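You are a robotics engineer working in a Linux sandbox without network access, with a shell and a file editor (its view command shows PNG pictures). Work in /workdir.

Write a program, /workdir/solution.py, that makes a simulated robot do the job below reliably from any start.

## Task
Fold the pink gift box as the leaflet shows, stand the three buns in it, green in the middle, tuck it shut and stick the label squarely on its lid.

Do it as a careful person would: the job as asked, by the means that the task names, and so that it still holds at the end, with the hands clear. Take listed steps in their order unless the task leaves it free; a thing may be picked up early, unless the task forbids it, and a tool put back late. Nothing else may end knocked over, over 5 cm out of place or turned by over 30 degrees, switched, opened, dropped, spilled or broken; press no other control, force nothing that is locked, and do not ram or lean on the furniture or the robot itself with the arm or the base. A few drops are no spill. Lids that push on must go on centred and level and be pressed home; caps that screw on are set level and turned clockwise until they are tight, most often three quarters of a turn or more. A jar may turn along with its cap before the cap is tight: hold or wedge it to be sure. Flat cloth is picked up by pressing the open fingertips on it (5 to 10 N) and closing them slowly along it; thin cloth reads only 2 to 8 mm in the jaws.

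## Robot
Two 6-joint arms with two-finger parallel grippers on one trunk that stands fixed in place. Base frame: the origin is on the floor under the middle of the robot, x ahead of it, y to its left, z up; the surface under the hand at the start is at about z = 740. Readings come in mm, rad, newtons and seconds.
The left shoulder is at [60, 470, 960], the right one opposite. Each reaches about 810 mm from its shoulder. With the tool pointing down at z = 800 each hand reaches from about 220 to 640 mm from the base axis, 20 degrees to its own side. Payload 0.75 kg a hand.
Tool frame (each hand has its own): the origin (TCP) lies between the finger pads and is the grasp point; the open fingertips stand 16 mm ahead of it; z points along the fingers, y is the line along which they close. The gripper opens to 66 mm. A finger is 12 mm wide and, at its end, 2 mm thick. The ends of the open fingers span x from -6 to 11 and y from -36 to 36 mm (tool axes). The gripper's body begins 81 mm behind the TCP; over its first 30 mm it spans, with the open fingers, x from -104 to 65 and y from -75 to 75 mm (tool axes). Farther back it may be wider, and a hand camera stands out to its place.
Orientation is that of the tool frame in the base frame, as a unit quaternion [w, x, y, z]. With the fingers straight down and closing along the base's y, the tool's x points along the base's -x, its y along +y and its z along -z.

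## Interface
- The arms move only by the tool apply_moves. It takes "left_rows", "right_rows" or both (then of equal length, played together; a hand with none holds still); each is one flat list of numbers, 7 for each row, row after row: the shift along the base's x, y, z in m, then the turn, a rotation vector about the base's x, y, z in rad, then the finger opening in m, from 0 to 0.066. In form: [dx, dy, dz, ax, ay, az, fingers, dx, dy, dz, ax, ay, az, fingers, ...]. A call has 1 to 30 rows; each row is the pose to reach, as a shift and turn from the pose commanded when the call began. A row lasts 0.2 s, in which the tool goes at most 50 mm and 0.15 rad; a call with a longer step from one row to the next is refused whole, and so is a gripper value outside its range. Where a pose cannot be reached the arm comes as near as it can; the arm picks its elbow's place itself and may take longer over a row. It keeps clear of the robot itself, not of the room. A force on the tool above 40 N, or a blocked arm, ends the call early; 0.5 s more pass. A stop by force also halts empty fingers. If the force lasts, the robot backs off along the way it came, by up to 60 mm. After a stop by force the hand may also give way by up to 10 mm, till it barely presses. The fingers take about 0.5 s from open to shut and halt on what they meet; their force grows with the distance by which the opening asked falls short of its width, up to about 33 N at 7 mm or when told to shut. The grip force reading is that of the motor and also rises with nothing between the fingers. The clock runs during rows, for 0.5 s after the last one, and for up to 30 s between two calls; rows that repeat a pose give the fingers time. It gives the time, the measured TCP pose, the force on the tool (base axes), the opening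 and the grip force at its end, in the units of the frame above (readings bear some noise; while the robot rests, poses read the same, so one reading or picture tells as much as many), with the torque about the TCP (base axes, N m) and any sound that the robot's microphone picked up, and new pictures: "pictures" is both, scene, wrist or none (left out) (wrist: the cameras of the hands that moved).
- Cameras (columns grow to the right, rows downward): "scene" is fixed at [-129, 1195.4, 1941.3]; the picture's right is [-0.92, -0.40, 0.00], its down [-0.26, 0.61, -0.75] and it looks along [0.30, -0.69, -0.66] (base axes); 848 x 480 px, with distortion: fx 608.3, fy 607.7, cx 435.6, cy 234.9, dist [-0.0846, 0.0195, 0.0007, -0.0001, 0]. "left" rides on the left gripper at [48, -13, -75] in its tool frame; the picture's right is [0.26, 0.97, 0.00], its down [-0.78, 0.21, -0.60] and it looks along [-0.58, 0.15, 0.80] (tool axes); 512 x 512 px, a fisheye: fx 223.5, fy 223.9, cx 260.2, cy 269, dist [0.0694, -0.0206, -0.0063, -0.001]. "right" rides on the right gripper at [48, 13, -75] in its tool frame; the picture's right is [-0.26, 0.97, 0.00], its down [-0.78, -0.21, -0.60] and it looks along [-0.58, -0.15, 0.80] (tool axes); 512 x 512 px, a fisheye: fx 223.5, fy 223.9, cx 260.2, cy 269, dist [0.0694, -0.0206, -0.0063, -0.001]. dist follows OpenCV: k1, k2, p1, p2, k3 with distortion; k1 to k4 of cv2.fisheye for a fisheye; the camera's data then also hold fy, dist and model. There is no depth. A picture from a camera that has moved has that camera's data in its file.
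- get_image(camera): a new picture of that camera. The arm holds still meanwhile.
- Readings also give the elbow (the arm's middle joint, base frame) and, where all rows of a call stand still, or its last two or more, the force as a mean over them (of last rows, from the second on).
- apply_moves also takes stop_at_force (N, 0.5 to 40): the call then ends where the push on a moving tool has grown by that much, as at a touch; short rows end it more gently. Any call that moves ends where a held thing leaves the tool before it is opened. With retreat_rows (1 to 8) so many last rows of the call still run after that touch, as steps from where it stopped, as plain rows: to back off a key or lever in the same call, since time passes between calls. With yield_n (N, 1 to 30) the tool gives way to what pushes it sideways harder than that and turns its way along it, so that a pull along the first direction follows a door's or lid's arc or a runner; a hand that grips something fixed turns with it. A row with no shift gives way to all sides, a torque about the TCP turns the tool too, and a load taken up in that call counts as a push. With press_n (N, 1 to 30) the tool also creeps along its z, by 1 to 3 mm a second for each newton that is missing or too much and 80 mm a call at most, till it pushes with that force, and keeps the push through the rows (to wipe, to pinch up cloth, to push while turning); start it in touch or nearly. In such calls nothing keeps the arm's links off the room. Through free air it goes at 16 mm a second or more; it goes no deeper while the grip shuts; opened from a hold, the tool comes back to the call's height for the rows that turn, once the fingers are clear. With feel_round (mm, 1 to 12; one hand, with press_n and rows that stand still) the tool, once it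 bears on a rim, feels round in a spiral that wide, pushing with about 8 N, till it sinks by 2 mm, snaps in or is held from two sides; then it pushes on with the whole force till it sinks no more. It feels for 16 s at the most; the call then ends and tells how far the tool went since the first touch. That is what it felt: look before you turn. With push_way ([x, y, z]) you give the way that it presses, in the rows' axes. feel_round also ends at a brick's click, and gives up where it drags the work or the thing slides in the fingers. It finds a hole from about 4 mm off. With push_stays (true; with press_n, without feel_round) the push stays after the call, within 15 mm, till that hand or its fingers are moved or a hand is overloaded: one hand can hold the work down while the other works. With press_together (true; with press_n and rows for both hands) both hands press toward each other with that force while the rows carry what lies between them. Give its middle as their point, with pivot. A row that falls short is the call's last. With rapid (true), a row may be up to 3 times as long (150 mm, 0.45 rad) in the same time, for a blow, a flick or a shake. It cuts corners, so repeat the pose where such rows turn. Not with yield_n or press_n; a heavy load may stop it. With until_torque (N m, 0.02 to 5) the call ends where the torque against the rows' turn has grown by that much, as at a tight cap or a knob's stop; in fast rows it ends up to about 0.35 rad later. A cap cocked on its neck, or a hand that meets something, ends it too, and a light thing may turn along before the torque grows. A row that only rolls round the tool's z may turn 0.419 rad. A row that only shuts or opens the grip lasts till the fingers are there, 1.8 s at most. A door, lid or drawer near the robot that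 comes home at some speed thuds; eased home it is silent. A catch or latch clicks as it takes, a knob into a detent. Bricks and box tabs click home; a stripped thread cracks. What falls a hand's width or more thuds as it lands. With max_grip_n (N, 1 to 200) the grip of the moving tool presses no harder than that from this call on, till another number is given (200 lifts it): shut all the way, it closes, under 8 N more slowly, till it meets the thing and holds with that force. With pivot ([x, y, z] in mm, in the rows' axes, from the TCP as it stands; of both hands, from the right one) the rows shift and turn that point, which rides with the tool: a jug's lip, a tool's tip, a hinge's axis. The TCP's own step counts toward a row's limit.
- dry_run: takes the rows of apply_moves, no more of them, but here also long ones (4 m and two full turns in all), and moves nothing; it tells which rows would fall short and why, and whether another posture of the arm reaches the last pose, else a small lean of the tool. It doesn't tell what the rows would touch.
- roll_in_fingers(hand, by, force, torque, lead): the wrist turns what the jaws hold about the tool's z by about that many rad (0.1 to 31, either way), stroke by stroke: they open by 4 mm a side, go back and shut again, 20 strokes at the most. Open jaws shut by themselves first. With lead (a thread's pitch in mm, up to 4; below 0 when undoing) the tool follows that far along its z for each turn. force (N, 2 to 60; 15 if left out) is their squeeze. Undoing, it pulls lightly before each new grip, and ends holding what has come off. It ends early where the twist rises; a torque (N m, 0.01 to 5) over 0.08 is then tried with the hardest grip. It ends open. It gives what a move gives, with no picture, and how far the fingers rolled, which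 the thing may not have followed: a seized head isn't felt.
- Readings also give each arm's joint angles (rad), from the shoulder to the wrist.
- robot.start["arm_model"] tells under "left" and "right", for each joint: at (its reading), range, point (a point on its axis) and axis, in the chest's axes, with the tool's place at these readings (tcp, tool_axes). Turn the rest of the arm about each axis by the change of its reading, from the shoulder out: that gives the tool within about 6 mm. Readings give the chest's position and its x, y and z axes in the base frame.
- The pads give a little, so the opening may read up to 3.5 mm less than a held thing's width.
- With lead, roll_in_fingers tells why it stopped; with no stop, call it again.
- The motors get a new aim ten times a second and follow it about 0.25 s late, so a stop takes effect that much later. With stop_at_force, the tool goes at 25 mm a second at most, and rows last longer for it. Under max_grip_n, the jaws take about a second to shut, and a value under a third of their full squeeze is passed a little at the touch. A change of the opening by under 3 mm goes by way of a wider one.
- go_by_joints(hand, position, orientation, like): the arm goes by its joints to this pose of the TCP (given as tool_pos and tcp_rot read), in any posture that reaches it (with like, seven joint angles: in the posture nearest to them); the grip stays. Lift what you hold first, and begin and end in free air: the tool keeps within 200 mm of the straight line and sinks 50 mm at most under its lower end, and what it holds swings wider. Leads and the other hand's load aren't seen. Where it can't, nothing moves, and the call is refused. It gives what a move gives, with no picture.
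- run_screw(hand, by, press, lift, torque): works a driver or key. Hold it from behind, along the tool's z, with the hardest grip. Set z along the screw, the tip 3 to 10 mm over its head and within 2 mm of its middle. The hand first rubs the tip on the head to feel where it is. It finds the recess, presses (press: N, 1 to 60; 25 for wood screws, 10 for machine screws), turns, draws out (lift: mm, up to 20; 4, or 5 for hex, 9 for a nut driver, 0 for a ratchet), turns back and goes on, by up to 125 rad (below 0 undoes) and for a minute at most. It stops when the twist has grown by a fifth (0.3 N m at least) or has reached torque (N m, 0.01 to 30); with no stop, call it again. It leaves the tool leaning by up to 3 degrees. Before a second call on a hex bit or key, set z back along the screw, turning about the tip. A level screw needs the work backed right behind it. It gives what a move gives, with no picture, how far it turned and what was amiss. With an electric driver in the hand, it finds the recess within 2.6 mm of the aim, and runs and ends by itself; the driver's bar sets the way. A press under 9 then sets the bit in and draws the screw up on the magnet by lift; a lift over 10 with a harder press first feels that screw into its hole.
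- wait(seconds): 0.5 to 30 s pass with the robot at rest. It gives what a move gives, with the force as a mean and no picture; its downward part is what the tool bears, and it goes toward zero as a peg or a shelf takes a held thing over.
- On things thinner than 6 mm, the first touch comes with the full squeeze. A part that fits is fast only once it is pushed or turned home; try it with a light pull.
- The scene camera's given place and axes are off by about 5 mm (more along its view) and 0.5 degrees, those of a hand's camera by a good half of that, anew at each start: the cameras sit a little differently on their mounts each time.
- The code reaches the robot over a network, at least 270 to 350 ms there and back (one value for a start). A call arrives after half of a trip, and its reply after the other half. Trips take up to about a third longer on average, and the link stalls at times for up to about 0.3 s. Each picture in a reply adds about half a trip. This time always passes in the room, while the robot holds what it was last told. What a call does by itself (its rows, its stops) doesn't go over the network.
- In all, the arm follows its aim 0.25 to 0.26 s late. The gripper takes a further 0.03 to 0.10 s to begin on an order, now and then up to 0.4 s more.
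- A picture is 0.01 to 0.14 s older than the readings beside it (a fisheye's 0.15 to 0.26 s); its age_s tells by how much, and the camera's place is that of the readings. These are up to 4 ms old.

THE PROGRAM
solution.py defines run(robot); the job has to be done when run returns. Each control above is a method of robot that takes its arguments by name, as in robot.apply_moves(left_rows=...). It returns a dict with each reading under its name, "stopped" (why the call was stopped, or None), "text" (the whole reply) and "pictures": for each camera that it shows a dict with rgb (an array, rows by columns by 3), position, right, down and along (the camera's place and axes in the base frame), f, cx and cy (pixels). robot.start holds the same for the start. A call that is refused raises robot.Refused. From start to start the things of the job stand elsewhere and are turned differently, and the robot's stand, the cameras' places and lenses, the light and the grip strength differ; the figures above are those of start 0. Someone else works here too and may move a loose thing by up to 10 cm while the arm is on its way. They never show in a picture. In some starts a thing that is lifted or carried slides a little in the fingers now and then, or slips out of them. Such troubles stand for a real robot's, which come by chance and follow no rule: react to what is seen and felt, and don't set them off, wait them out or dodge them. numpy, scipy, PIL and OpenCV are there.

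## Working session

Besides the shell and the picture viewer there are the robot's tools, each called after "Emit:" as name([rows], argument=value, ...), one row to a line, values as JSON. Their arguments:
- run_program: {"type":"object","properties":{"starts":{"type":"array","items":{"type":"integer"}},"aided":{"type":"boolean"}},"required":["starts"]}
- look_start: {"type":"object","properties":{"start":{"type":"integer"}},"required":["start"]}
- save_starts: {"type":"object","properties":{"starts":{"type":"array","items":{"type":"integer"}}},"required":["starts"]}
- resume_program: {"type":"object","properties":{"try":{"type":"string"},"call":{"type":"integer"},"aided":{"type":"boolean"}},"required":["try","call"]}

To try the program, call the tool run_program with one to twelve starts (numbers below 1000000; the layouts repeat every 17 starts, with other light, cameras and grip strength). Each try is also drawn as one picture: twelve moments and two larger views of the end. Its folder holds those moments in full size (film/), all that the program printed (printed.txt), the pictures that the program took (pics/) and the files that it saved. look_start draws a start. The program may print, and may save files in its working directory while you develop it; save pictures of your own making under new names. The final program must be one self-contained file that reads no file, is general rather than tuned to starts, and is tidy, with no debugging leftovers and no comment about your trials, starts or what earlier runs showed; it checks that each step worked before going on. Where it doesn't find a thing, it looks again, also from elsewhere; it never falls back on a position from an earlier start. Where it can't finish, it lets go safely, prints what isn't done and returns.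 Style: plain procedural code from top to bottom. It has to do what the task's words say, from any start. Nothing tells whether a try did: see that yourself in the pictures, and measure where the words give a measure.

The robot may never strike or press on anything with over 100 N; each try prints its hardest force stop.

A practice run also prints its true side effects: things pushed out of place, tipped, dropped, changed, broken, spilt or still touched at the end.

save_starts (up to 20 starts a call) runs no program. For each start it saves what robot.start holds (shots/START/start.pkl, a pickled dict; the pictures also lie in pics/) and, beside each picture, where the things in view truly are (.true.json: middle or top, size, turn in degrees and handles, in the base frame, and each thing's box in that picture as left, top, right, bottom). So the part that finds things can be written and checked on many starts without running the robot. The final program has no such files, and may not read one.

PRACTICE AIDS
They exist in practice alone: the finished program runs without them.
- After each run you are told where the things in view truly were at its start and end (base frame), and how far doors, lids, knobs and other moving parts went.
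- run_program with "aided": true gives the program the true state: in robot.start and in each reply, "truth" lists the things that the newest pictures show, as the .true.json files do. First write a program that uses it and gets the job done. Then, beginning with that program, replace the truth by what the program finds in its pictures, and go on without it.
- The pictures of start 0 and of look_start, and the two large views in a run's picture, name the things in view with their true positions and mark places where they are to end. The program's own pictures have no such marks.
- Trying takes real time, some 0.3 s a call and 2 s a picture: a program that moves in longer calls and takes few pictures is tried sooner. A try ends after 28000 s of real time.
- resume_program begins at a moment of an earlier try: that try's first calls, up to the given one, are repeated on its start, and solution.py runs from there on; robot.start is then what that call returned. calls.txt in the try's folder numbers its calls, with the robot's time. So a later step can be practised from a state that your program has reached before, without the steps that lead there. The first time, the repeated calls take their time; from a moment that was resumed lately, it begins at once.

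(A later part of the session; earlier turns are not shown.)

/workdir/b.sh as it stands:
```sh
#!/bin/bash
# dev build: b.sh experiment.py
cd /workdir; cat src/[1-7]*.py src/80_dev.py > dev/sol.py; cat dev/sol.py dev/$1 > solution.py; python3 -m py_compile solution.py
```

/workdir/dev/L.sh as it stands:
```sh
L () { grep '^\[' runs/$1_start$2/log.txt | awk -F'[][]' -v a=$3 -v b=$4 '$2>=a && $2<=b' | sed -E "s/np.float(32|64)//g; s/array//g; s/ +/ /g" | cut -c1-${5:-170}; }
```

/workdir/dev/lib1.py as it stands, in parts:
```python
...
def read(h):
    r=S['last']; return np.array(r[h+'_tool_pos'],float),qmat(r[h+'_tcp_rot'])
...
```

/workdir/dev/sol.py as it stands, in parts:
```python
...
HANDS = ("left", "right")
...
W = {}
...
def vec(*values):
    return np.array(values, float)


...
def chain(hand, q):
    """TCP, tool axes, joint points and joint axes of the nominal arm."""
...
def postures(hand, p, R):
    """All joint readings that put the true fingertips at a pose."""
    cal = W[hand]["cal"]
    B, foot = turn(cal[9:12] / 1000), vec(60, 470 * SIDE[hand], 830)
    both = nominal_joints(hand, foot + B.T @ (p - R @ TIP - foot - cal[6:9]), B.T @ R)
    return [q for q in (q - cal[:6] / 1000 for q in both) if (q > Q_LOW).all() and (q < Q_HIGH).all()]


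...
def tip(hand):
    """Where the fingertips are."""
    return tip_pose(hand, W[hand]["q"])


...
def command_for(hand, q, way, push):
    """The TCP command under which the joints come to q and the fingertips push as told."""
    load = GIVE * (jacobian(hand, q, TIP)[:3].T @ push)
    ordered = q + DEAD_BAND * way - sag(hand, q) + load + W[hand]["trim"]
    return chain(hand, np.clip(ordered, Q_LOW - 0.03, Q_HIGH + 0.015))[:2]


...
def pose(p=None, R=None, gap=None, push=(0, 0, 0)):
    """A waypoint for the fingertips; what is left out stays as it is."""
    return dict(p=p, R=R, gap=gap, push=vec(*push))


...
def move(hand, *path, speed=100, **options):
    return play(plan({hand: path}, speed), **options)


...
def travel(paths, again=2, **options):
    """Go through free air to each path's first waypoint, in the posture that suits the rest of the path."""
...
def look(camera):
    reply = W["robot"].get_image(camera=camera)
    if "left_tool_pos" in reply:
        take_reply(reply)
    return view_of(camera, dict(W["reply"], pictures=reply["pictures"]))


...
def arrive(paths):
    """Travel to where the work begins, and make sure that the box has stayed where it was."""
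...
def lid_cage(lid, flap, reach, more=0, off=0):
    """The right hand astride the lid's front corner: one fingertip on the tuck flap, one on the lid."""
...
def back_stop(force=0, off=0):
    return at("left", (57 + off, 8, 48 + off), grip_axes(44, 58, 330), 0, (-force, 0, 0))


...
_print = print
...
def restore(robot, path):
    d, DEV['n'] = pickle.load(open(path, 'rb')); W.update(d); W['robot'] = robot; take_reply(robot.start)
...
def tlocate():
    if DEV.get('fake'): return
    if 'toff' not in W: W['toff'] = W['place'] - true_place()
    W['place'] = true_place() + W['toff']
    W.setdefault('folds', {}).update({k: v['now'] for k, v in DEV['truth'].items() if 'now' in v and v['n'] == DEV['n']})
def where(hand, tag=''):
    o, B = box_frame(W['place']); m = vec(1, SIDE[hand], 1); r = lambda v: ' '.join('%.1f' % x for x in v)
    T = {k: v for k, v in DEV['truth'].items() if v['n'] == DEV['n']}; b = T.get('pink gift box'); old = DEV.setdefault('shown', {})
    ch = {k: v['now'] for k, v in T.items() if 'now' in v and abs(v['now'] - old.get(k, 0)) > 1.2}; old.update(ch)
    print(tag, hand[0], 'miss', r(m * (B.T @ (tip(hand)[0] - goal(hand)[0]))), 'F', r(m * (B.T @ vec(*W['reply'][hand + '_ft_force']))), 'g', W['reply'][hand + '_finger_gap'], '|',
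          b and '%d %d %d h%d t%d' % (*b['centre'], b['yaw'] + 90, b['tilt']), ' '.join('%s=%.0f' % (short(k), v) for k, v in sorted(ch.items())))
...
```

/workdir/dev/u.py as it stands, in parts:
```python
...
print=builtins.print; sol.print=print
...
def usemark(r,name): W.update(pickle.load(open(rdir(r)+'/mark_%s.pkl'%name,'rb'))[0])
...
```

Emit:
resume_program(try="080_start106", call=405, aided=true)

```text
start 106: the program ran to its end; ended at 1091 s after 3 calls; force stops 0; side effects: gift box flap is still touched; picture: runs/082_start106/film.png
truly, at the start (base frame, mm): pink gift box middle [341.0, 26.0, 741.0], turned -123.0 degrees; purple cased bun middle [258.0, 278.0, 759.0], turned -66.0 degrees; green cased bun middle [381.0, 345.0, 759.0], turned -43.0 degrees; purple cased bun middle [499.0, 321.0, 759.0], turned 49.0 degrees; order label middle [452.0, -350.0, 815.0], turned -93.0 degrees; pink gift box right back ear middle [339.0, -120.0, 741.0], turned to 0.0 degrees (shut 90.0, open 0.0); pink gift box right outer wall middle [268.0, -85.0, 741.0], turned to -0.0 degrees (shut 90.0, open 0.0); pink gift box back wall middle [408.0, -18.0, 741.0], turned to -0.0 degrees (shut 90.0, open 0.0); pink gift box right lid wing middle [412.0, -156.0, 741.0], turned to 0.0 degrees (shut 90.0, open 0.0); pink gift box right wall top middle [250.0, -112.0, 741.0], turned to -0.0 degrees (shut 90.0, open 0.0); pink gift box right inner wall middle [233.0, -138.0, 741.0], turned to 0.0 degrees (shut 90.0, open 0.0); pink gift box lid middle [474.0, -62.0, 741.0], turned to -0.0 degrees (shut 90.0, open 0.0); pink gift box right front ear middle [207.0, -33.0, 741.0], turned to -0.0 degrees (shut 90.0, open 0.0); pink gift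 box front wall middle [274.0, 70.0, 741.0], turned to 0.0 degrees (shut 90.0, open 0.0); pink gift box tuck flap middle [537.0, -103.0, 741.0], turned to -0.0 degrees (shut 90.0, open 0.0); pink gift box left back ear middle [474.0, 85.0, 741.0], turned to 0.0 degrees (shut 90.0, open 0.0)
truly, at the end (base frame, mm): pink gift box middle [297.0, -16.0, 741.0], turned -78.0 degrees; purple cased bun middle [299.0, 47.0, 762.0], turned 73.0 degrees; green cased bun middle [308.0, -15.0, 762.0], turned -40.0 degrees; purple cased bun middle [326.0, -69.0, 762.0], turned 52.0 degrees; order label middle [452.0, -350.0, 815.0], turned -93.0 degrees; pink gift box lid middle [344.0, -6.0, 849.0], turned to 1.2 degrees (shut 90.0, open 0.0); pink gift box tuck flap middle [317.0, -12.0, 902.0], turned to 81.3 degrees (shut 90.0, open 0.0); pink gift box back wall middle [347.0, -6.0, 771.0], turned to 91.3 degrees (shut 90.0, open 0.0); pink gift box right lid wing middle [343.0, -102.0, 849.0], turned to 86.8 degrees (shut 90.0, open 0.0); pink gift box left lid wing middle [304.0, 80.0, 849.0], turned to 87.7 degrees (shut 90.0, open 0.0); pink gift box right wall top middle [318.0, -114.0, 799.0], turned to 91.7 degrees (shut 90.0, open 0.0); pink gift box left back ear middle [304.0, 87.0, 769.0], turned to 89.5 degrees (shut 90.0, open 0.0); pink gift box front wall middle [245.0, -28.0, 770.0], turned to 85.6 degrees (shut 90.0, open 0.0); pink gift box left wall top middle [276.0, 82.0, 800.0], turned to 89.9 degrees (shut 90.0, open 0.0); pink gift box right inner wall middle [318.0, -111.0, 771.0], turned to 87.6 degrees (shut 90.0, open 0.0); pink gift box right outer wall middle [319.0, -118.0, 771.0], turned to 89.5 degrees (shut 90.0, open 0.0)
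truly, parts that move: pink gift box right back ear turns from 90 (shut) to 0 (open) degrees: 0 at the start, -4.5 to 134.2 on the way, 89.5 at the end; pink gift box right outer wall turns from 90 (shut) to 0 (open) degrees: -0 at the start, -0.3 to 93.1 on the way, 89.5 at the end; pink gift box back wall turns from 90 (shut) to 0 (open) degrees: -0 at the start, -0 to 143.5 on the way, 91.3 at the end; pink gift box right lid wing turns from 90 (shut) to 0 (open) degrees: 0 at the start, 0 to 152.5 on the way, 86.8 at the end; pink gift box right wall top turns from 90 (shut) to 0 (open) degrees: -0 at the start, -0.5 to 97.9 on the way, 91.7 at the end; pink gift box right inner wall turns from 90 (shut) to 0 (open) degrees: 0 at the start, 0 to 102.6 on the way, 87.6 at the end; pink gift box lid turns from 90 (shut) to 0 (open) degrees: -0 at the start, -5.2 to 29.1 on the way, 1.2 at the end; pink gift box right front ear turns from 90 (shut) to 0 (open) degrees: -0 at the start, -28.5 to 141.8 on the way, 89.4 at the end
left ([297.0, -16.0, 741.0], 12.0, 0) BW=91 FW=86 LBE=90 LLW=88 LWT=90 L=1 RBE=90 RIW=88 RLW=87 RWT=92 TF=82
right ([297.0, -16.0, 741.0], 12.0, 0) BW=91 FW=86 LBE=90 LLW=88 LWT=90 L=1 RBE=90 RIW=88 RLW=87 RWT=92 TF=81
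scene ([297.0, -16.0, 741.0], 12.0, 0) BW=91 FW=86 LBE=90 LLW=88 LWT=90 L=1 RIW=88 RLW=87 ROW=90 RWT=92 TF=81
{'left_tool_pos': [379.2, 26.5, 798.2], 'left_ft_force': [1.1, -0.2, -1.6], 'left_finger_gap': 0.0, 'right_tool_pos': [330.6, -3.0, 852.1], 'right_ft_force': [2.5, 2.9, -1.1], 'right_finger_gap': 38.4}
```

```bash
cd /workdir; . dev/L.sh; L 081 106 355 372; L 081 103 380 412| tail -22
```

```text
[355] see r 1 q0.86 [355 -16 19] err [-0.1 0.5 0.5] s0.6 LLW=93/86~3 RLW=91/88~1
[355] MARK lid call 355 t 926.0 real 769
[359] stop l miss 0.7 -1.0 0.6 F 1.0 -0.5 1.3 g 0.0 | 362 -18 741 h18 t0 LLW=86 RLW=88
[360] lid down r miss -3.5 -1.0 -0.4 F -4.9 4.3 2.6 g 55.9 | 358 -20 741 h17 t0 BW=91 LLW=88 L=47 TF=67
[361] curl r miss -0.9 -0.8 0.4 F -1.4 -3.9 2.2 g 39.1 | 363 -18 741 h17 t0 L=52 TF=114
[361] l miss -0.7 -0.7 0.2 F 5.7 -0.7 -1.2 g 0.0 | 363 -18 741 h17 t0 
[362] curl r miss 3.5 1.5 1.7 F -1.1 0.1 6.1 g 41.2 | 362 -19 741 h18 t0 L=64 TF=122
[362] l miss -2.1 -0.6 0.4 F 2.3 0.7 -0.7 g 0.0 | 362 -19 741 h18 t0 
[364] shut r miss 0.1 0.1 -2.3 F -1.4 0.4 7.8 g 42.8 | 356 -20 741 h18 t0 FW=84 L=91 TF=88
[370] see r 1 q0.87 [346 -19 18] err [-1.8 -0.9 0.2] s1.8 L=84/91~4 TF=89/88~14
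[372] see r 2 q0.87 [348 -19 18] err [ 0. -0.3 0.3] s0.6 L=84/91~2 TF=87/88~1
[372] MARK tuck call 372 t 984.7 real 823
[382] wings squeezed l miss -4.2 -2.7 1.0 F -1.6 4.1 1.4 g 25.5 | 342 3 741 h14 t0 LLW=151 RLW=152 TF=48
[382] r miss -5.4 -9.1 2.1 F -2.0 1.4 2.1 g 25.5 | 342 3 741 h14 t0 
[386] see l 1 q0.87 [350 5 16] err [ 1.3 -0.7 -0.4] s0.6 LLW=92/90~1
[388] see r 1 q0.86 [349 6 16] err [-0.3 0.9 -0.1] s0.6 RLW=92/90~1
[388] MARK lid call 388 t 1014.7 real 854
[393] stop l miss -0.6 -0.8 1.4 F 1.4 -0.9 1.3 g 0.0 | 352 1 741 h16 t0 LLW=90 RLW=90
[394] lid down r miss -2.9 -2.6 1.8 F -5.7 3.7 3.4 g 55.6 | 352 1 741 h16 t0 BW=91 L=45 TF=64
[395] curl r miss 1.9 -0.1 2.7 F 1.2 -5.2 2.3 g 38.8 | 353 1 741 h16 t0 TF=115
[395] l miss -1.4 -0.5 1.3 F 2.0 1.8 0.7 g 0.0 | 353 1 741 h16 t0 
[396] curl r miss 6.7 0.8 5.2 F -2.2 -0.0 7.2 g 43.0 | 353 1 741 h16 t0 L=57 TF=121
[396] l miss -1.5 -0.7 1.5 F 2.1 1.1 -0.9 g 0.0 | 353 1 741 h16 t0 
[397] apply_moves {'stopped': 'stopped in row 6 (right hand): the held thing left the tool; the commanded pose is now the measured one', 'stopped in row 6 (right hand)': 
[399] shut r miss -3.9 2.9 -3.9 F -1.0 -1.0 6.3 g 42.3 | 345 -4 741 h15 t0 FW=84 L=91 TF=88
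[405] see r 1 q0.89 [340 -2 16] err [-1. -1. 0.1] s1.8 L=85/91~3 TF=89/88~12
[407] see r 2 q0.86 [341 -1 16] err [ 0.2 -0.1 0.3] s0.6 L=87/91~2 TF=85/88~1
[407] MARK tuck call 407 t 1076.9 real 915
[409] label (([ 492.1, -318.3, 815.4]), -10.3)
[411] label 52 (([ 491.2, -317.7, 815.4]), -9.875)
```

Emit:
resume_program(try="080_start106", call=403, aided=true)

```text
start 106: the program ran to its end; ended at 1084 s after 3 calls; force stops 0; side effects: none; picture: runs/083_start106/film.png
truly, at the start (base frame, mm): pink gift box middle [341.0, 26.0, 741.0], turned -123.0 degrees; purple cased bun middle [258.0, 278.0, 759.0], turned -66.0 degrees; green cased bun middle [381.0, 345.0, 759.0], turned -43.0 degrees; purple cased bun middle [499.0, 321.0, 759.0], turned 49.0 degrees; order label middle [452.0, -350.0, 815.0], turned -93.0 degrees; pink gift box right back ear middle [339.0, -120.0, 741.0], turned to 0.0 degrees (shut 90.0, open 0.0); pink gift box right outer wall middle [268.0, -85.0, 741.0], turned to -0.0 degrees (shut 90.0, open 0.0); pink gift box back wall middle [408.0, -18.0, 741.0], turned to -0.0 degrees (shut 90.0, open 0.0); pink gift box right lid wing middle [412.0, -156.0, 741.0], turned to 0.0 degrees (shut 90.0, open 0.0); pink gift box right wall top middle [250.0, -112.0, 741.0], turned to -0.0 degrees (shut 90.0, open 0.0); pink gift box right inner wall middle [233.0, -138.0, 741.0], turned to 0.0 degrees (shut 90.0, open 0.0); pink gift box lid middle [474.0, -62.0, 741.0], turned to -0.0 degrees (shut 90.0, open 0.0); pink gift box right front ear middle [207.0, -33.0, 741.0], turned to -0.0 degrees (shut 90.0, open 0.0); pink gift box front wall middle [274.0, 70.0, 741.0], turned to 0.0 degrees (shut 90.0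, open 0.0); pink gift box tuck flap middle [537.0, -103.0, 741.0], turned to -0.0 degrees (shut 90.0, open 0.0); pink gift box left back ear middle [474.0, 85.0, 741.0], turned to 0.0 degrees (shut 90.0, open 0.0)
truly, at the end (base frame, mm): pink gift box middle [349.0, -5.0, 741.0], turned -76.0 degrees; purple cased bun middle [340.0, 56.0, 762.0], turned 77.0 degrees; green cased bun middle [353.0, -5.0, 762.0], turned -39.0 degrees; purple cased bun middle [371.0, -58.0, 762.0], turned 53.0 degrees; order label middle [452.0, -350.0, 815.0], turned -93.0 degrees; pink gift box back wall middle [398.0, 8.0, 771.0], turned to 90.6 degrees (shut 90.0, open 0.0); pink gift box lid middle [398.0, 8.0, 849.0], turned to -0.3 degrees (shut 90.0, open 0.0); pink gift box tuck flap middle [376.0, 2.0, 912.0], turned to 59.5 degrees (shut 90.0, open 0.0); pink gift box left back ear middle [352.0, 100.0, 769.0], turned to 89.4 degrees (shut 90.0, open 0.0); pink gift box left lid wing middle [355.0, 93.0, 850.0], turned to 87.7 degrees (shut 90.0, open 0.0); pink gift box left inner wall middle [325.0, 89.0, 771.0], turned to 89.3 degrees (shut 90.0, open 0.0); pink gift box left wall top middle [324.0, 93.0, 800.0], turned to 89.9 degrees (shut 90.0, open 0.0); pink gift box left outer wall middle [323.0, 96.0, 771.0], turned to 89.5 degrees (shut 90.0, open 0.0); pink gift box front wall middle [297.0, -18.0, 770.0], turned to 85.6 degrees (shut 90.0, open 0.0); pink gift box right lid wing middle [400.0, -88.0, 850.0], turned to 86.8 degrees (shut 90.0, open 0.0); pink gift box right wall top middle [374.0, -102.0, 799.0], turned to 91.8 degrees (shut 90.0, open 0.0)
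truly, parts that move: pink gift box right back ear turns from 90 (shut) to 0 (open) degrees: 0 at the start, -4.5 to 134.2 on the way, 89.4 at the end; pink gift box right outer wall turns from 90 (shut) to 0 (open) degrees: -0 at the start, -0.3 to 93.1 on the way, 89.5 at the end; pink gift box back wall turns from 90 (shut) to 0 (open) degrees: -0 at the start, -0 to 143.5 on the way, 90.6 at the end; pink gift box right lid wing turns from 90 (shut) to 0 (open) degrees: 0 at the start, 0 to 152.5 on the way, 86.8 at the end; pink gift box right wall top turns from 90 (shut) to 0 (open) degrees: -0 at the start, -0.5 to 97.9 on the way, 91.8 at the end; pink gift box right inner wall turns from 90 (shut) to 0 (open) degrees: 0 at the start, 0 to 102.6 on the way, 87.5 at the end; pink gift box lid turns from 90 (shut) to 0 (open) degrees: -0 at the start, -5.2 to 29.1 on the way, -0.3 at the end; pink gift box right front ear turns from 90 (shut) to 0 (open) degrees: -0 at the start, -28.5 to 141.8 on the way, 89.4 at the end
left ([349.0, -5.0, 741.0], 14.0, 0) BW=91 FW=86 LBE=89 LFE=89 LIW=89 LLW=88 LOW=90 LWT=90 L=-0 RBE=89 TF=60
right ([349.0, -5.0, 741.0], 14.0, 0) BW=91 FW=86 LBE=89 LFE=89 LIW=89 LLW=88 LOW=90 LWT=90 L=-0 RBE=89 TF=60
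scene ([349.0, -5.0, 741.0], 14.0, 0) BW=91 FW=86 LBE=89 LIW=89 LLW=88 LOW=90 LWT=90 L=-0 RLW=87 RWT=92 TF=60
{'left_tool_pos': [392.2, 32.2, 798.6], 'left_ft_force': [2.5, -1.0, -0.3], 'left_finger_gap': 0.0, 'right_tool_pos': [419.6, 16.3, 941.5], 'right_ft_force': [-2.1, -3.0, -0.8], 'right_finger_gap': 65.9}
```

```bash
cd /workdir; grep -h -A1 -E '\] stop l' runs/07[4-9]*/log.txt runs/081*/log.txt | grep -v '^--' | sed -E 's/^\[[0-9]+\] //; s/stop l miss .* g 0.0 \|//; s/ 741//' | paste - - | cut -c1-170
```

```text
 349 21 h16 t0 LLW=89 RLW=90	lid down r miss -2.6 -1.4 3.5 F -4.6 5.0 2.1 g 55.4 | 348 21 h16 t0 L=45 TF=62
 364 -9 h15 t0 LLW=89 RLW=90	lid down r miss -4.1 -2.7 1.3 F -5.4 4.2 2.6 g 55.6 | 356 -11 h12 t0 L=47 TF=63
 356 -7 h16 t0 LLW=87 RLW=90	lid down r miss -4.1 -1.7 0.5 F -5.8 5.8 2.3 g 55.1 | 346 -9 h14 t0 BW=91 L=48 TF=65
 346 6 h16 t0 LLW=90 L=-1 RLW=90	lid down r miss -3.5 -2.7 2.2 F -0.6 0.2 5.3 g 55.4 | 346 7 h16 t0 BW=91 LIW=87 LWT=93 L=45 TF=69
 350 -21 h17 t0 LLW=85 RLW=90	lid down r miss -0.9 -1.3 2.6 F 0.3 0.5 5.1 g 55.9 | 350 -21 h17 t0 BW=91 LLW=88 L=45 TF=66
 341 17 h14 t0 LLW=90 RLW=88	lid down r miss -5.5 -1.4 0.8 F -5.0 2.9 3.4 g 55.4 | 334 16 h13 t0 BW=91 L=47 TF=64
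 345 1 h16 t0 LLW=88 RLW=90	lid down r miss -3.1 -2.2 1.4 F 0.3 -0.4 3.9 g 55.0 | 340 -1 h15 t0 BW=91 L=44 TF=70
 355 -24 h18 t0 LLW=87 RLW=86	lid down r miss -1.6 -1.0 2.9 F 0.8 -0.2 4.7 g 54.6 | 355 -24 h18 t0 BW=91 L=45 RLW=88 TF=65
 354 0 h18 t0 LLW=89 RLW=90	lid down r miss -2.3 -1.2 0.0 F -4.9 5.9 3.3 g 54.9 | 349 -2 h17 t0 BW=91 L=44 TF=71
 340 -3 h15 t0 LLW=88 RLW=90	lid down r miss -3.5 0.1 0.5 F -2.0 2.0 5.7 g 55.5 | 338 -4 h16 t0 BW=91 L=46 TF=67
 345 -2 h15 t0 BW=91 FW=84 LBE=89 LFE=89 LIW=89 LLW=90 LOW=90 LWT=90 RBE=89 TF=45	lid down r miss -2.4 -0.9 -0.5 F -4.0 3.8 1.5 g 53.9 | 343 -2 h15 t0 L=49 RLW=90 RWT=86 
 351 -8 h15 t0 LLW=87 RLW=89	lid down r miss -3.7 -1.4 0.7 F -5.0 3.2 3.8 g 55.4 | 340 -11 h14 t0 BW=91 L=47 TF=68
 341 4 h17 t0 LLW=90 RLW=89	lid down r miss -2.3 -0.6 1.8 F -4.7 5.1 3.1 g 55.2 | 341 4 h17 t0 BW=91 L=46 TF=63
 342 -3 h16 t0 FW=84 LLW=90 RLW=88	lid down r miss -3.1 -0.6 0.8 F -3.7 3.7 1.6 g 53.8 | 342 -3 h16 t0 L=47 RWT=89 TF=57
 353 -10 h17 t0 LLW=89 RLW=90	lid down r miss -4.1 -2.9 0.1 F 0.1 -0.1 4.8 g 54.7 | 344 -13 h15 t0 BW=91 L=46 RWT=86 TF=72
 346 -7 h17 t0 LLW=89 RLW=89	lid down r miss -1.9 -0.3 0.1 F 0.4 0.2 3.7 g 55.2 | 346 -7 h17 t0 BW=91 LIW=87 LWT=93 L=46 TF=66
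 344 19 h16 t0 LLW=90 RLW=88	lid down r miss -3.2 -1.4 2.4 F -3.3 3.6 3.3 g 55.0 | 338 17 h16 t0 BW=91 L=47 TF=64
 355 -15 h16 t0 LLW=87 RLW=90	lid down r miss -1.9 -0.8 0.6 F 1.5 -0.3 3.5 g 54.6 | 354 -15 h16 t0 BW=91 LIW=88 LWT=91 L=46 TF=66
 352 -12 h17 t0 LLW=88 RLW=90	lid down r miss -2.7 -1.0 2.4 F -2.3 1.8 4.5 g 55.4 | 341 -15 h16 t0 BW=91 L=45 TF=73
 347 -6 h15 t0 LLW=89 RLW=90	lid down r miss -5.1 -2.6 -0.8 F -1.1 -0.0 2.4 g 55.5 | 342 -8 h15 t0 BW=91 L=47 TF=68
 355 -8 h15 t0 FW=83 LLW=74 RLW=80	lid down r miss 8.4 -0.4 10.8 F 4.9 -1.2 10.3 g 54.9 | 343 -12 h14 t0 BW=91 LIW=87 LLW=72 LWT=92 L=24 TF=101
 353 -8 h14 t0 L=1 TF=56	lid down r miss 6.7 -0.5 15.1 F 4.8 -1.5 7.8 g 55.2 | 330 -13 h13 t0 L=14 TF=106
 348 -11 h14 t0 LLW=89 RLW=90	lid down r miss -4.1 -1.8 0.2 F -4.7 4.9 1.5 g 55.0 | 338 -13 h12 t0 BW=91 LIW=92 LWT=88 L=46 TF=72
 346 18 h15 t0 LLW=90 RLW=86	lid down r miss -2.6 -2.0 2.7 F -4.5 5.0 4.6 g 55.8 | 345 18 h15 t0 L=45 RLW=88 TF=65
 355 -8 h15 t0 BW=88 FW=83 LBE=89 LIW=96 LLW=74 LOW=90 LWT=84 RBE=89 RLW=80 TF=50	lid down r miss 9.0 0.5 11.1 F 4.8 -0.1 10.3 g 54.9 | 343 -12 h15 t0 BW=91 LIW=88 LWT=92
 328 -16 h15 t0 FW=84 LFE=89 LIW=86 LLW=69 LWT=94 L=11 TF=60	lid down r miss 6.3 -1.4 11.8 F 4.1 -2.6 7.9 g 48.0 | 312 -19 h13 t0 LIW=84 LLW=67 LWT=95 L=26 RWT=89 TF=107
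 355 -8 h15 t0 BW=88 FW=83 LFE=89 LIW=96 LLW=74 LOW=90 LWT=84 RBE=89 RLW=80 TF=50	lid down r miss 9.2 -0.3 12.7 F 3.7 -0.6 11.7 g 55.2 | 345 -11 h15 t0 BW=91 LIW=87 LLW=7
 350 -4 h15 t0 LFE=89	lid down r miss -1.3 -0.5 1.6 F 5.6 -3.0 1.9 g 54.2 | 349 -3 h15 t0 L=44 TF=76
 352 1 h16 t0 LLW=90 RLW=90	lid down r miss -2.9 -2.6 1.8 F -5.7 3.7 3.4 g 55.6 | 352 1 h16 t0 BW=91 L=45 TF=64
 362 -18 h18 t0 LLW=86 RLW=88	lid down r miss -3.5 -1.0 -0.4 F -4.9 4.3 2.6 g 55.9 | 358 -20 h17 t0 BW=91 LLW=88 L=47 TF=67
```

```bash
cd /workdir; ls runs/082_start106/pics runs/083_start106/pics | grep png | tr '\n' ' '; python3 - <<'E'
import glob
from PIL import Image
S=Image.new('RGB',(1536,1024))
for r,d in enumerate(('083','082')):
    fs=sorted(glob.glob('/workdir/runs/%s_start106/pics/*.png'%d))[-3:]
    for k,f in enumerate(fs):
        i=Image.open(f)
        if 'scene' in f: i=i.crop((330,130,570,370)).resize((512,512),Image.BICUBIC)
        S.paste(i,(512*k,512*r))
S.save('/workdir/pics/a.png')
E
```

```text
460_left.png 461_right.png 462_scene.png 458_left.png 459_right.png 460_scene.png 
```

View /workdir/pics/a.png

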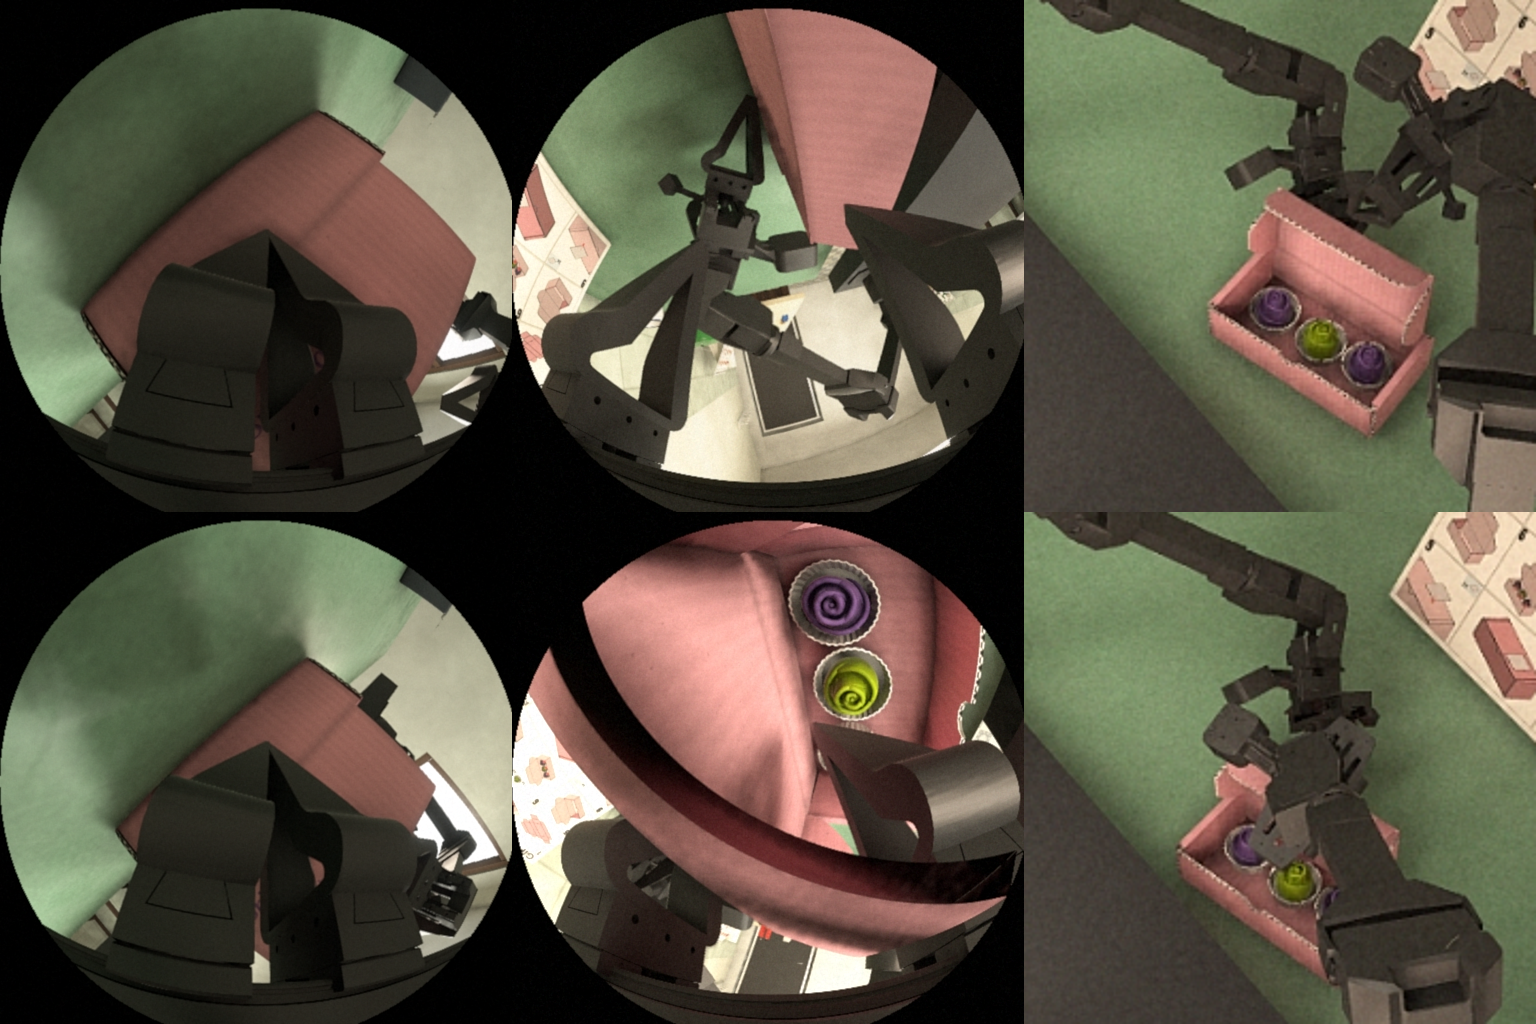

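```bash
cd /workdir; cat > dev/t1.py <<'E'
from u import *
usemark('081_start106','lid_355')
W['place']=vec(349,-5,14)+W['toff']; print(W['toff'])
for f in (40,45,50,55,60,65):
  for l in (0,):
    p=lid_cage(l,f,29,0,20)
    for q in postures('right',p['p'],p['R']): print(l,f,chain('right',q)[0])
E
python3 dev/t1.py; cat src/35_fit.py | sed -n 150,265p; grep -h -E 'see r.*TF=' runs/077*/log.txt | grep -v ' L=[789]' | grep -o 'TF=.*' | tr '\n' ' '
```

```text
[-8.1  1.6 -0.1]
0 40 [426.3  16.1 941.5]
0 40 [415.9   7.9 939.4]
0 45 [424.1  15.6 941.2]
0 45 [413.7   7.4 939.1]
0 50 [422.   15.  940.6]
0 50 [411.5   6.8 938.5]
0 55 [419.8  14.4 939.7]
0 55 [409.3   6.3 937.6]
0 60 [417.2  13.8 938.5]
0 60 [406.7   5.6 936.5]
0 65 [414.3  13.  937.2]
0 65 [403.8   4.9 935.2]
        slopes, length = (np.concatenate([seen[key] for seen in edges]) for key in ("slopes", "length"))
        step = np.zeros(len(state))
        for scale in (reach, reach / 2, reach / 3, reach / 4):
            weight = (height > 0.05) * length / 60 / (1 + ((off - slopes @ step) / scale) ** 2) ** 2 * 3 / reach
            information = slopes.T @ (slopes * weight[:, None]) + np.diag(spread ** -2.0)
            step = np.linalg.solve(information, slopes.T @ (weight * off) + (prior - state) / spread ** 2)
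        state = state + step
    fits = (height > 0.05) & (np.abs(off - slopes @ step) < 2)
    return state, np.sqrt(np.diag(np.linalg.inv(information))), length[fits].sum() / (length.sum() + 60)


def scan_hinge(views, state, name):
    angles = np.arange(0, 93 if name.endswith(("lid", "outer wall")) else 113, 4)
    tries = np.tile(state, (len(angles), 1))
    tries[:, NAMES.index(name) + 2] = angles
    return max([state, *tries], key=lambda x: state_score(views, x, 4))


def climb_place(views, state, step):
    """Shift and turn the box for as long as it then covers the card in the views better."""
    moves = np.vstack([np.zeros(len(state)), np.eye(len(state))[:3], -np.eye(len(state))[:3]])
    moves[:, 2] /= 2
    while step > 1.5:
        best = np.argmax([sum(cover_score(view, x) for view in views) for x in state + step * moves])
        state, step = state + step * moves[best], step if best else step / 2
    return state


def search_place(views, state):
    """The place, up to 140 mm and 45 degrees from a state's, at which the box best covers the card in view."""
    shifts = range(-140, 141, 35)
    tries = [state + np.r_[x, y, heading, 0 * state[3:]]
             for x in shifts for y in shifts for heading in (-45, -22, 0, 22, 45)]
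    tries.sort(key=lambda x: -sum(cover_score(view, x) for view in views))
    return [climb_place(views, x, 16) for x in tries[:4]]


def fit_box(views, state, starts):
    """The state that explains the views best. Hinges in doubt may stand anywhere."""
    spread = vec(25, 25, 12, *[15 if name in W["doubts"] else 0.3 if name in W["fixed"] else 1 + min(abs(angle) / 10, 2)
                               for name, angle in zip(NAMES[1:], state[3:])])
    fits = []
    for start in starts:
        fits.append(refine_state(views, np.where(spread > 5, start, state), spread, (9, 6, 4, 3, 3)))
    for _ in range(min(len(W["doubts"]), 2)):
        for start in (starts[0], max(fits, key=lambda fit: state_score(views, fit[0]))[0]):
            for name in sorted(W["doubts"], key=NAMES.index):
                start = scan_hinge(views, start, name)
            fits.append(refine_state(views, np.where(spread > 5, start, state), spread, (7, 5, 4, 3, 3)))
    return max(fits, key=lambda fit: state_score(views, fit[0]))


def box_state():
    return np.r_[W["place"], [W["folds"][name] for name in NAMES[1:]]]


def is_free(hand, point, room=12):
    things = obstacles(hand)
    return any(clearance(hand, q, things) > room for q in postures(hand, point["p"], point["R"]))


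def lookouts(hand):
    """Poses from which a hand's camera overlooks the box."""
    spots = [at(hand, *spot, 66) for spot in (((-45, 135, 125), ry(-14) @ grip_axes(90, 12, 170)),
                                              ((-5, 215, 115), grip_axes(90, 28, 90)),
                                              ((-45, 25, 135), ry(-20) @ grip_axes(90, 4, 180)))]
    spots.append(pose(vec(290, 250 * SIDE[hand], 960), aim(-80 * SIDE[hand], 25), 66))
    return [spot for spot in spots if is_free(hand, spot)][:3]


def locate(hand, moves=0):
    """Find the box's place and folds with a hand's camera; from more sides, if the result is vague or surprising."""
    state, views = box_state(), []
    doubted = np.r_[[False] * 3, [name in W["doubts"] for name in NAMES[1:]]]
    for k in range(-(moves == 0), 3):
        spot = lookouts(hand)[k:k + 1]
        if spot:
            travel({hand: spot})
        elif views:
            break
        views.append(add_card_channels(look(hand)))
        drawn = refine_state(views, state, np.r_[25, 25, 12, 1 + 8 * doubted[3:]], (20, 14, 9, 6))[0]
        fit, sigma, share = fit_box(views, state, [state, climb_place(views, state, 8), drawn])
        if share < 0.6 and spot:
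            views = views[-1:]
            fit, sigma, share = fit_box(views, state, search_place(views, state) + [state])
        vague = (sigma[:3] > (1.8, 1.8, 0.8)).any() or (sigma[doubted] > 5).any()
        surprising = (np.abs(fit - state)[doubted] > 8).any() or norm((fit - state)[:3]) > 25
        tfit(hand, fit, sigma, share, len(views))  # DEV
        if share > 0.55:
            W.update(place=fit[:3], folds=dict(zip(NAMES[1:], fit[3:])))
        if share > 0.6 and not vague and len(views) >= max(moves, 2 * surprising):
            break
    if share < 0.55 or (sigma[:3] > 4).any():
        raise Trouble("the box cannot be made out")
    W["doubts"] = set()


def arrive(paths):
    """Travel to where the work begins, and make sure that the box has stayed where it was."""
    travel(paths)
    state, views = box_state(), [add_card_channels(look(next(iter(paths))))]
    fit, sigma, share = refine_state(views, state, np.r_[25, 25, 12, np.full(len(NAMES) - 1, 2)], (12, 8, 5, 3, 3))
    in_view = seen_edges(views[0], state)["length"].sum() > 250
    tfit("arrive", fit, sigma, share, in_view)  # DEV
    if in_view and (share < 0.4 or (np.abs(fit - state) > 4 + 2 * sigma)[:3].any()):
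        raise Trouble("the box has moved")


def is_off(place, far, turned):
    return norm((W["place"] - place)[:2]) > far or abs(W["place"][2] - place[2]) > turned


def demand(name, low, high=200):
    if not low <= W["folds"][name] <= high:
        raise Trouble("the %s stands at %d degrees" % (name, W["folds"][name]))
TF=48/48~1 TF=47/48~1 TF=49/48~1 TF=49/48~1 TF=46/44~1 TF=46/44~1 TF=50/49~1 TF=49/49~1 TF=50/49~1 TF=50/49~1 TF=47/48~1 TF=47/48~1 TF=50/49~1 TF=50/49~1 TF=48/48~1 TF=48/48~1 TF=48/49~1 TF=48/49~1 TF=49/50~1 TF=49/50~1 TF=25/50~14 LLW=80/71~3 TF=51/56~1 LLW=80/71~3 TF=44/52~15 LLW=80/70~3 TF=57/56~2 LLW=80/70~3 TF=48/48~1 TF=48/48~1 TF=48/48~1 TF=48/48~1 
```

```bash
cd /workdir; cat > dev/e51.py <<'E'
def adopt(robot):
    restore(robot, '/workdir/runs/081_start106/mark_lid_355.pkl')
    for hand in HANDS:
        arm = W[hand]
        arm.update(drift=0, trim=np.zeros(6), goal=arm["q"], way=np.zeros(6), push=np.zeros(3), gap=66 * (hand == 'right'))
        arm["command"] = command_for(hand, arm["q"], np.zeros(6), np.zeros(3))
    look('scene'); tlocate()
    travel({'left': [back_stop(0, 30)], 'right': [lid_cage(0, 50, 29, 0, 40)]})
    travel({'left': [back_stop(0, 50)], 'right': [lid_cage(0, 50, 29, 0, 60)]})
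def dev(robot):
    adopt(robot)
    lid, flap = 0, 49
    start, half_shut, curled, tucked = (lid, flap, 29), (max(lid, 49), flap + 16, 34), (49, 113, 35), (67, 111, 33)
    down = [lid_cage(*start, 0, off) for off in (20, 6)]
    down += [lid_cage(*step) for step in np.linspace(start, half_shut, 8)]
    travel({"left": [back_stop(0, 30), back_stop()]})
    arrive({"right": down + [lid_cage(*tucked)]})
    move("left", back_stop())
    for p in down[1:]:
        move('right', p, speed=50); where('right', str(np.round(list(p['folds'].values())[1:])))
    for l in open('log.txt'): _print(l[:150].rstrip())
E
./b.sh e51.py
```

```text
(no output)
```

Emit:
resume_program(try="080_start106", call=403, aided=true)

```text
start 106: the program ran to its end; ended at 1084 s after 2 calls; force stops 0; side effects: none; picture: runs/084_start106/film.png
truly, at the start (base frame, mm): pink gift box middle [341.0, 26.0, 741.0], turned -123.0 degrees; purple cased bun middle [258.0, 278.0, 759.0], turned -66.0 degrees; green cased bun middle [381.0, 345.0, 759.0], turned -43.0 degrees; purple cased bun middle [499.0, 321.0, 759.0], turned 49.0 degrees; order label middle [452.0, -350.0, 815.0], turned -93.0 degrees; pink gift box right back ear middle [339.0, -120.0, 741.0], turned to 0.0 degrees (shut 90.0, open 0.0); pink gift box right outer wall middle [268.0, -85.0, 741.0], turned to -0.0 degrees (shut 90.0, open 0.0); pink gift box back wall middle [408.0, -18.0, 741.0], turned to -0.0 degrees (shut 90.0, open 0.0); pink gift box right lid wing middle [412.0, -156.0, 741.0], turned to 0.0 degrees (shut 90.0, open 0.0); pink gift box right wall top middle [250.0, -112.0, 741.0], turned to -0.0 degrees (shut 90.0, open 0.0); pink gift box right inner wall middle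 [233.0, -138.0, 741.0], turned to 0.0 degrees (shut 90.0, open 0.0); pink gift box lid middle [474.0, -62.0, 741.0], turned to -0.0 degrees (shut 90.0, open 0.0); pink gift box right front ear middle [207.0, -33.0, 741.0], turned to -0.0 degrees (shut 90.0, open 0.0); pink gift box front wall middle [274.0, 70.0, 741.0], turned to 0.0 degrees (shut 90.0, open 0.0); pink gift box tuck flap middle [537.0, -103.0, 741.0], turned to -0.0 degrees (shut 90.0, open 0.0); pink gift box left back ear middle [474.0, 85.0, 741.0], turned to 0.0 degrees (shut 90.0, open 0.0)
truly, at the end (base frame, mm): pink gift box middle [349.0, -5.0, 741.0], turned -76.0 degrees; purple cased bun middle [340.0, 56.0, 762.0], turned 77.0 degrees; green cased bun middle [353.0, -5.0, 762.0], turned -39.0 degrees; purple cased bun middle [371.0, -58.0, 762.0], turned 53.0 degrees; order label middle [452.0, -350.0, 815.0], turned -93.0 degrees; pink gift box lid middle [398.0, 8.0, 849.0], turned to -0.3 degrees (shut 90.0, open 0.0); pink gift box back wall middle [398.0, 8.0, 771.0], turned to 90.6 degrees (shut 90.0, open 0.0); pink gift box tuck flap middle [376.0, 2.0, 912.0], turned to 59.5 degrees (shut 90.0, open 0.0); pink gift box left lid wing middle [355.0, 93.0, 850.0], turned to 87.7 degrees (shut 90.0, open 0.0); pink gift box left wall top middle [324.0, 93.0, 800.0], turned to 89.9 degrees (shut 90.0, open 0.0); pink gift box left inner wall middle [325.0, 89.0, 771.0], turned to 89.3 degrees (shut 90.0, open 0.0); pink gift box left outer wall middle [323.0, 96.0, 771.0], turned to 89.5 degrees (shut 90.0, open 0.0); pink gift box right lid wing middle [400.0, -88.0, 850.0], turned to 86.8 degrees (shut 90.0, open 0.0); pink gift box right wall top middle [374.0, -102.0, 799.0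], turned to 91.8 degrees (shut 90.0, open 0.0); pink gift box front wall middle [297.0, -18.0, 770.0], turned to 85.6 degrees (shut 90.0, open 0.0); pink gift box right outer wall middle [374.0, -105.0, 771.0], turned to 89.5 degrees (shut 90.0, open 0.0)
truly, parts that move: pink gift box right back ear turns from 90 (shut) to 0 (open) degrees: 0 at the start, 0 to 0 on the way, 0 at the end; pink gift box right outer wall turns from 90 (shut) to 0 (open) degrees: -0 at the start, -0 to 89.5 on the way, 89.5 at the end; pink gift box back wall turns from 90 (shut) to 0 (open) degrees: -0 at the start, -0 to 90.6 on the way, 90.6 at the end; pink gift box right lid wing turns from 90 (shut) to 0 (open) degrees: 0 at the start, 0 to 86.8 on the way, 86.8 at the end; pink gift box right wall top turns from 90 (shut) to 0 (open) degrees: -0 at the start, -0 to 91.8 on the way, 91.8 at the end; pink gift box right inner wall turns from 90 (shut) to 0 (open) degrees: 0 at the start, 0 to 0 on the way, 0 at the end; pink gift box lid turns from 90 (shut) to 0 (open) degrees: -0 at the start, -0.3 to -0 on the way, -0.3 at the end; pink gift box right front ear turns from 90 (shut) to 0 (open) degrees: -0 at the start, -0 to -0 on the way, -0 at the end
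posture_for:314 < travel:361 < adopt:2358 < dev:2360 < run:2260 Trouble('the right hand cannot work at [439.  22. 962.]')
```

```bash
cd /workdir; python3 - <<'E'
s=open('dev/e51.py').read()
s=s.replace("""    travel({'left': [back_stop(0, 30)], 'right': [lid_cage(0, 50, 29, 0, 40)]})
    travel({'left': [back_stop(0, 50)], 'right': [lid_cage(0, 50, 29, 0, 60)]})
""","""    p, R = tip('right')
    for y in (30, 60): travel({'left': [back_stop(0, 10 + y / 3)], 'right': [pose(p + (0, -y, 5), R)]})
""")
open('dev/e51.py','w').write(s)
E
./b.sh e51.py
```

```text
(no output)
```

Emit:
resume_program(try="080_start106", call=403, aided=true)

```text
start 106: the program ran to its end; ended at 1104 s after 16 calls; force stops 0; side effects: gift box lid is still touched; gift box flap is still touched; picture: runs/085_start106/film.png
truly, at the start (base frame, mm): pink gift box middle [341.0, 26.0, 741.0], turned -123.0 degrees; purple cased bun middle [258.0, 278.0, 759.0], turned -66.0 degrees; green cased bun middle [381.0, 345.0, 759.0], turned -43.0 degrees; purple cased bun middle [499.0, 321.0, 759.0], turned 49.0 degrees; order label middle [452.0, -350.0, 815.0], turned -93.0 degrees; pink gift box right back ear middle [339.0, -120.0, 741.0], turned to 0.0 degrees (shut 90.0, open 0.0); pink gift box right outer wall middle [268.0, -85.0, 741.0], turned to -0.0 degrees (shut 90.0, open 0.0); pink gift box back wall middle [408.0, -18.0, 741.0], turned to -0.0 degrees (shut 90.0, open 0.0); pink gift box right lid wing middle [412.0, -156.0, 741.0], turned to 0.0 degrees (shut 90.0, open 0.0); pink gift box right wall top middle [250.0, -112.0, 741.0], turned to -0.0 degrees (shut 90.0, open 0.0); pink gift box right inner wall middle [233.0, -138.0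, 741.0], turned to 0.0 degrees (shut 90.0, open 0.0); pink gift box lid middle [474.0, -62.0, 741.0], turned to -0.0 degrees (shut 90.0, open 0.0); pink gift box right front ear middle [207.0, -33.0, 741.0], turned to -0.0 degrees (shut 90.0, open 0.0); pink gift box front wall middle [274.0, 70.0, 741.0], turned to 0.0 degrees (shut 90.0, open 0.0); pink gift box tuck flap middle [537.0, -103.0, 741.0], turned to -0.0 degrees (shut 90.0, open 0.0); pink gift box left back ear middle [474.0, 85.0, 741.0], turned to 0.0 degrees (shut 90.0, open 0.0)
truly, at the end (base frame, mm): pink gift box middle [331.0, -8.0, 741.0], turned -77.0 degrees; purple cased bun middle [325.0, 55.0, 762.0], turned 74.0 degrees; green cased bun middle [337.0, -8.0, 762.0], turned -40.0 degrees; purple cased bun middle [354.0, -62.0, 762.0], turned 52.0 degrees; order label middle [452.0, -350.0, 815.0], turned -93.0 degrees; pink gift box tuck flap middle [307.0, -13.0, 862.0], turned to 102.6 degrees (shut 90.0, open 0.0); pink gift box lid middle [352.0, -3.0, 840.0], turned to 33.7 degrees (shut 90.0, open 0.0); pink gift box back wall middle [381.0, 3.0, 771.0], turned to 91.3 degrees (shut 90.0, open 0.0); pink gift box right lid wing middle [355.0, -98.0, 829.0], turned to 86.8 degrees (shut 90.0, open 0.0); pink gift box left lid wing middle [315.0, 84.0, 829.0], turned to 87.7 degrees (shut 90.0, open 0.0); pink gift box front wall middle [279.0, -19.0, 770.0], turned to 85.5 degrees (shut 90.0, open 0.0); pink gift box left wall top middle [309.0, 90.0, 800.0], turned to 89.9 degrees (shut 90.0, open 0.0); pink gift box left inner wall middle [310.0, 86.0, 771.0], turned to 89.4 degrees (shut 90.0, open 0.0); pink gift box left outer wall middle [309.0, 93.0, 771.0], turned to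 89.5 degrees (shut 90.0, open 0.0); pink gift box right wall top middle [353.0, -106.0, 799.0], turned to 91.7 degrees (shut 90.0, open 0.0); pink gift box right outer wall middle [354.0, -109.0, 771.0], turned to 89.5 degrees (shut 90.0, open 0.0)
truly, parts that move: pink gift box right back ear turns from 90 (shut) to 0 (open) degrees: 0 at the start, 0 to 0 on the way, 0 at the end; pink gift box right outer wall turns from 90 (shut) to 0 (open) degrees: -0 at the start, -0 to 89.5 on the way, 89.5 at the end; pink gift box back wall turns from 90 (shut) to 0 (open) degrees: -0 at the start, -0 to 91.3 on the way, 91.3 at the end; pink gift box right lid wing turns from 90 (shut) to 0 (open) degrees: 0 at the start, 0 to 86.8 on the way, 86.8 at the end; pink gift box right wall top turns from 90 (shut) to 0 (open) degrees: -0 at the start, -0 to 91.8 on the way, 91.7 at the end; pink gift box right inner wall turns from 90 (shut) to 0 (open) degrees: 0 at the start, 0 to 0 on the way, 0 at the end; pink gift box lid turns from 90 (shut) to 0 (open) degrees: -0 at the start, -0.3 to 33.9 on the way, 33.7 at the end; pink gift box right front ear turns from 90 (shut) to 0 (open) degrees: -0 at the start, -0 to -0 on the way, -0 at the end
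[356] tight travel left (np.float64(2.6552785825511815), (0, 0, 0)) 1.9527705505343071 19.463826331980336
[363] [ 0 49] r miss -0.9 0.5 -2.1 F 7.2 -4.7 0.4 g 63.0 | 348 -5 741 h14 t0 BW=91 FW=86 LIW=89 LLW=88 LOW=90 LWT=90 RLW=87 ROW=90 RWT=92 TF=60
[364] [ 0. 49.] r miss -0.7 0.1 -2.2 F 7.5 -5.2 -0.6 g 63.0 | 348 -5 741 h14 t0
[365] [ 7. 51.] r miss -0.5 0.2 -1.9 F 6.9 -3.3 -0.4 g 57.8 | 348 -5 741 h14 t0 L=5 TF=65
[366] [14. 54.] r miss -0.5 -0.5 -0.5 F 5.3 -4.0 0.5 g 53.3 | 348 -5 741 h14 t0 L=7 TF=72
[367] [21. 56.] r miss -1.9 -1.0 -0.5 F 5.1 -3.5 -0.2 g 49.4 | 347 -5 741 h14 t0 L=9 TF=81
[368] [28. 58.] r miss -0.6 -1.0 1.7 F 5.7 -4.3 1.8 g 46.6 | 342 -6 741 h14 t0 L=15
[369] [35. 60.] r miss -0.6 -1.8 3.7 F 2.4 -1.0 4.4 g 44.9 | 335 -7 741 h13 t0 L=20 TF=86
[370] [42. 63.] r miss -1.1 -1.3 2.9 F 1.2 -0.2 6.0 g 47.3 | 334 -7 741 h13 t0 L=29 TF=90
[371] [49. 65.] r miss 0.3 -0.4 0.8 F 0.4 0.2 4.2 g 55.2 | 332 -7 741 h13 t0 L=34 TF=100
```

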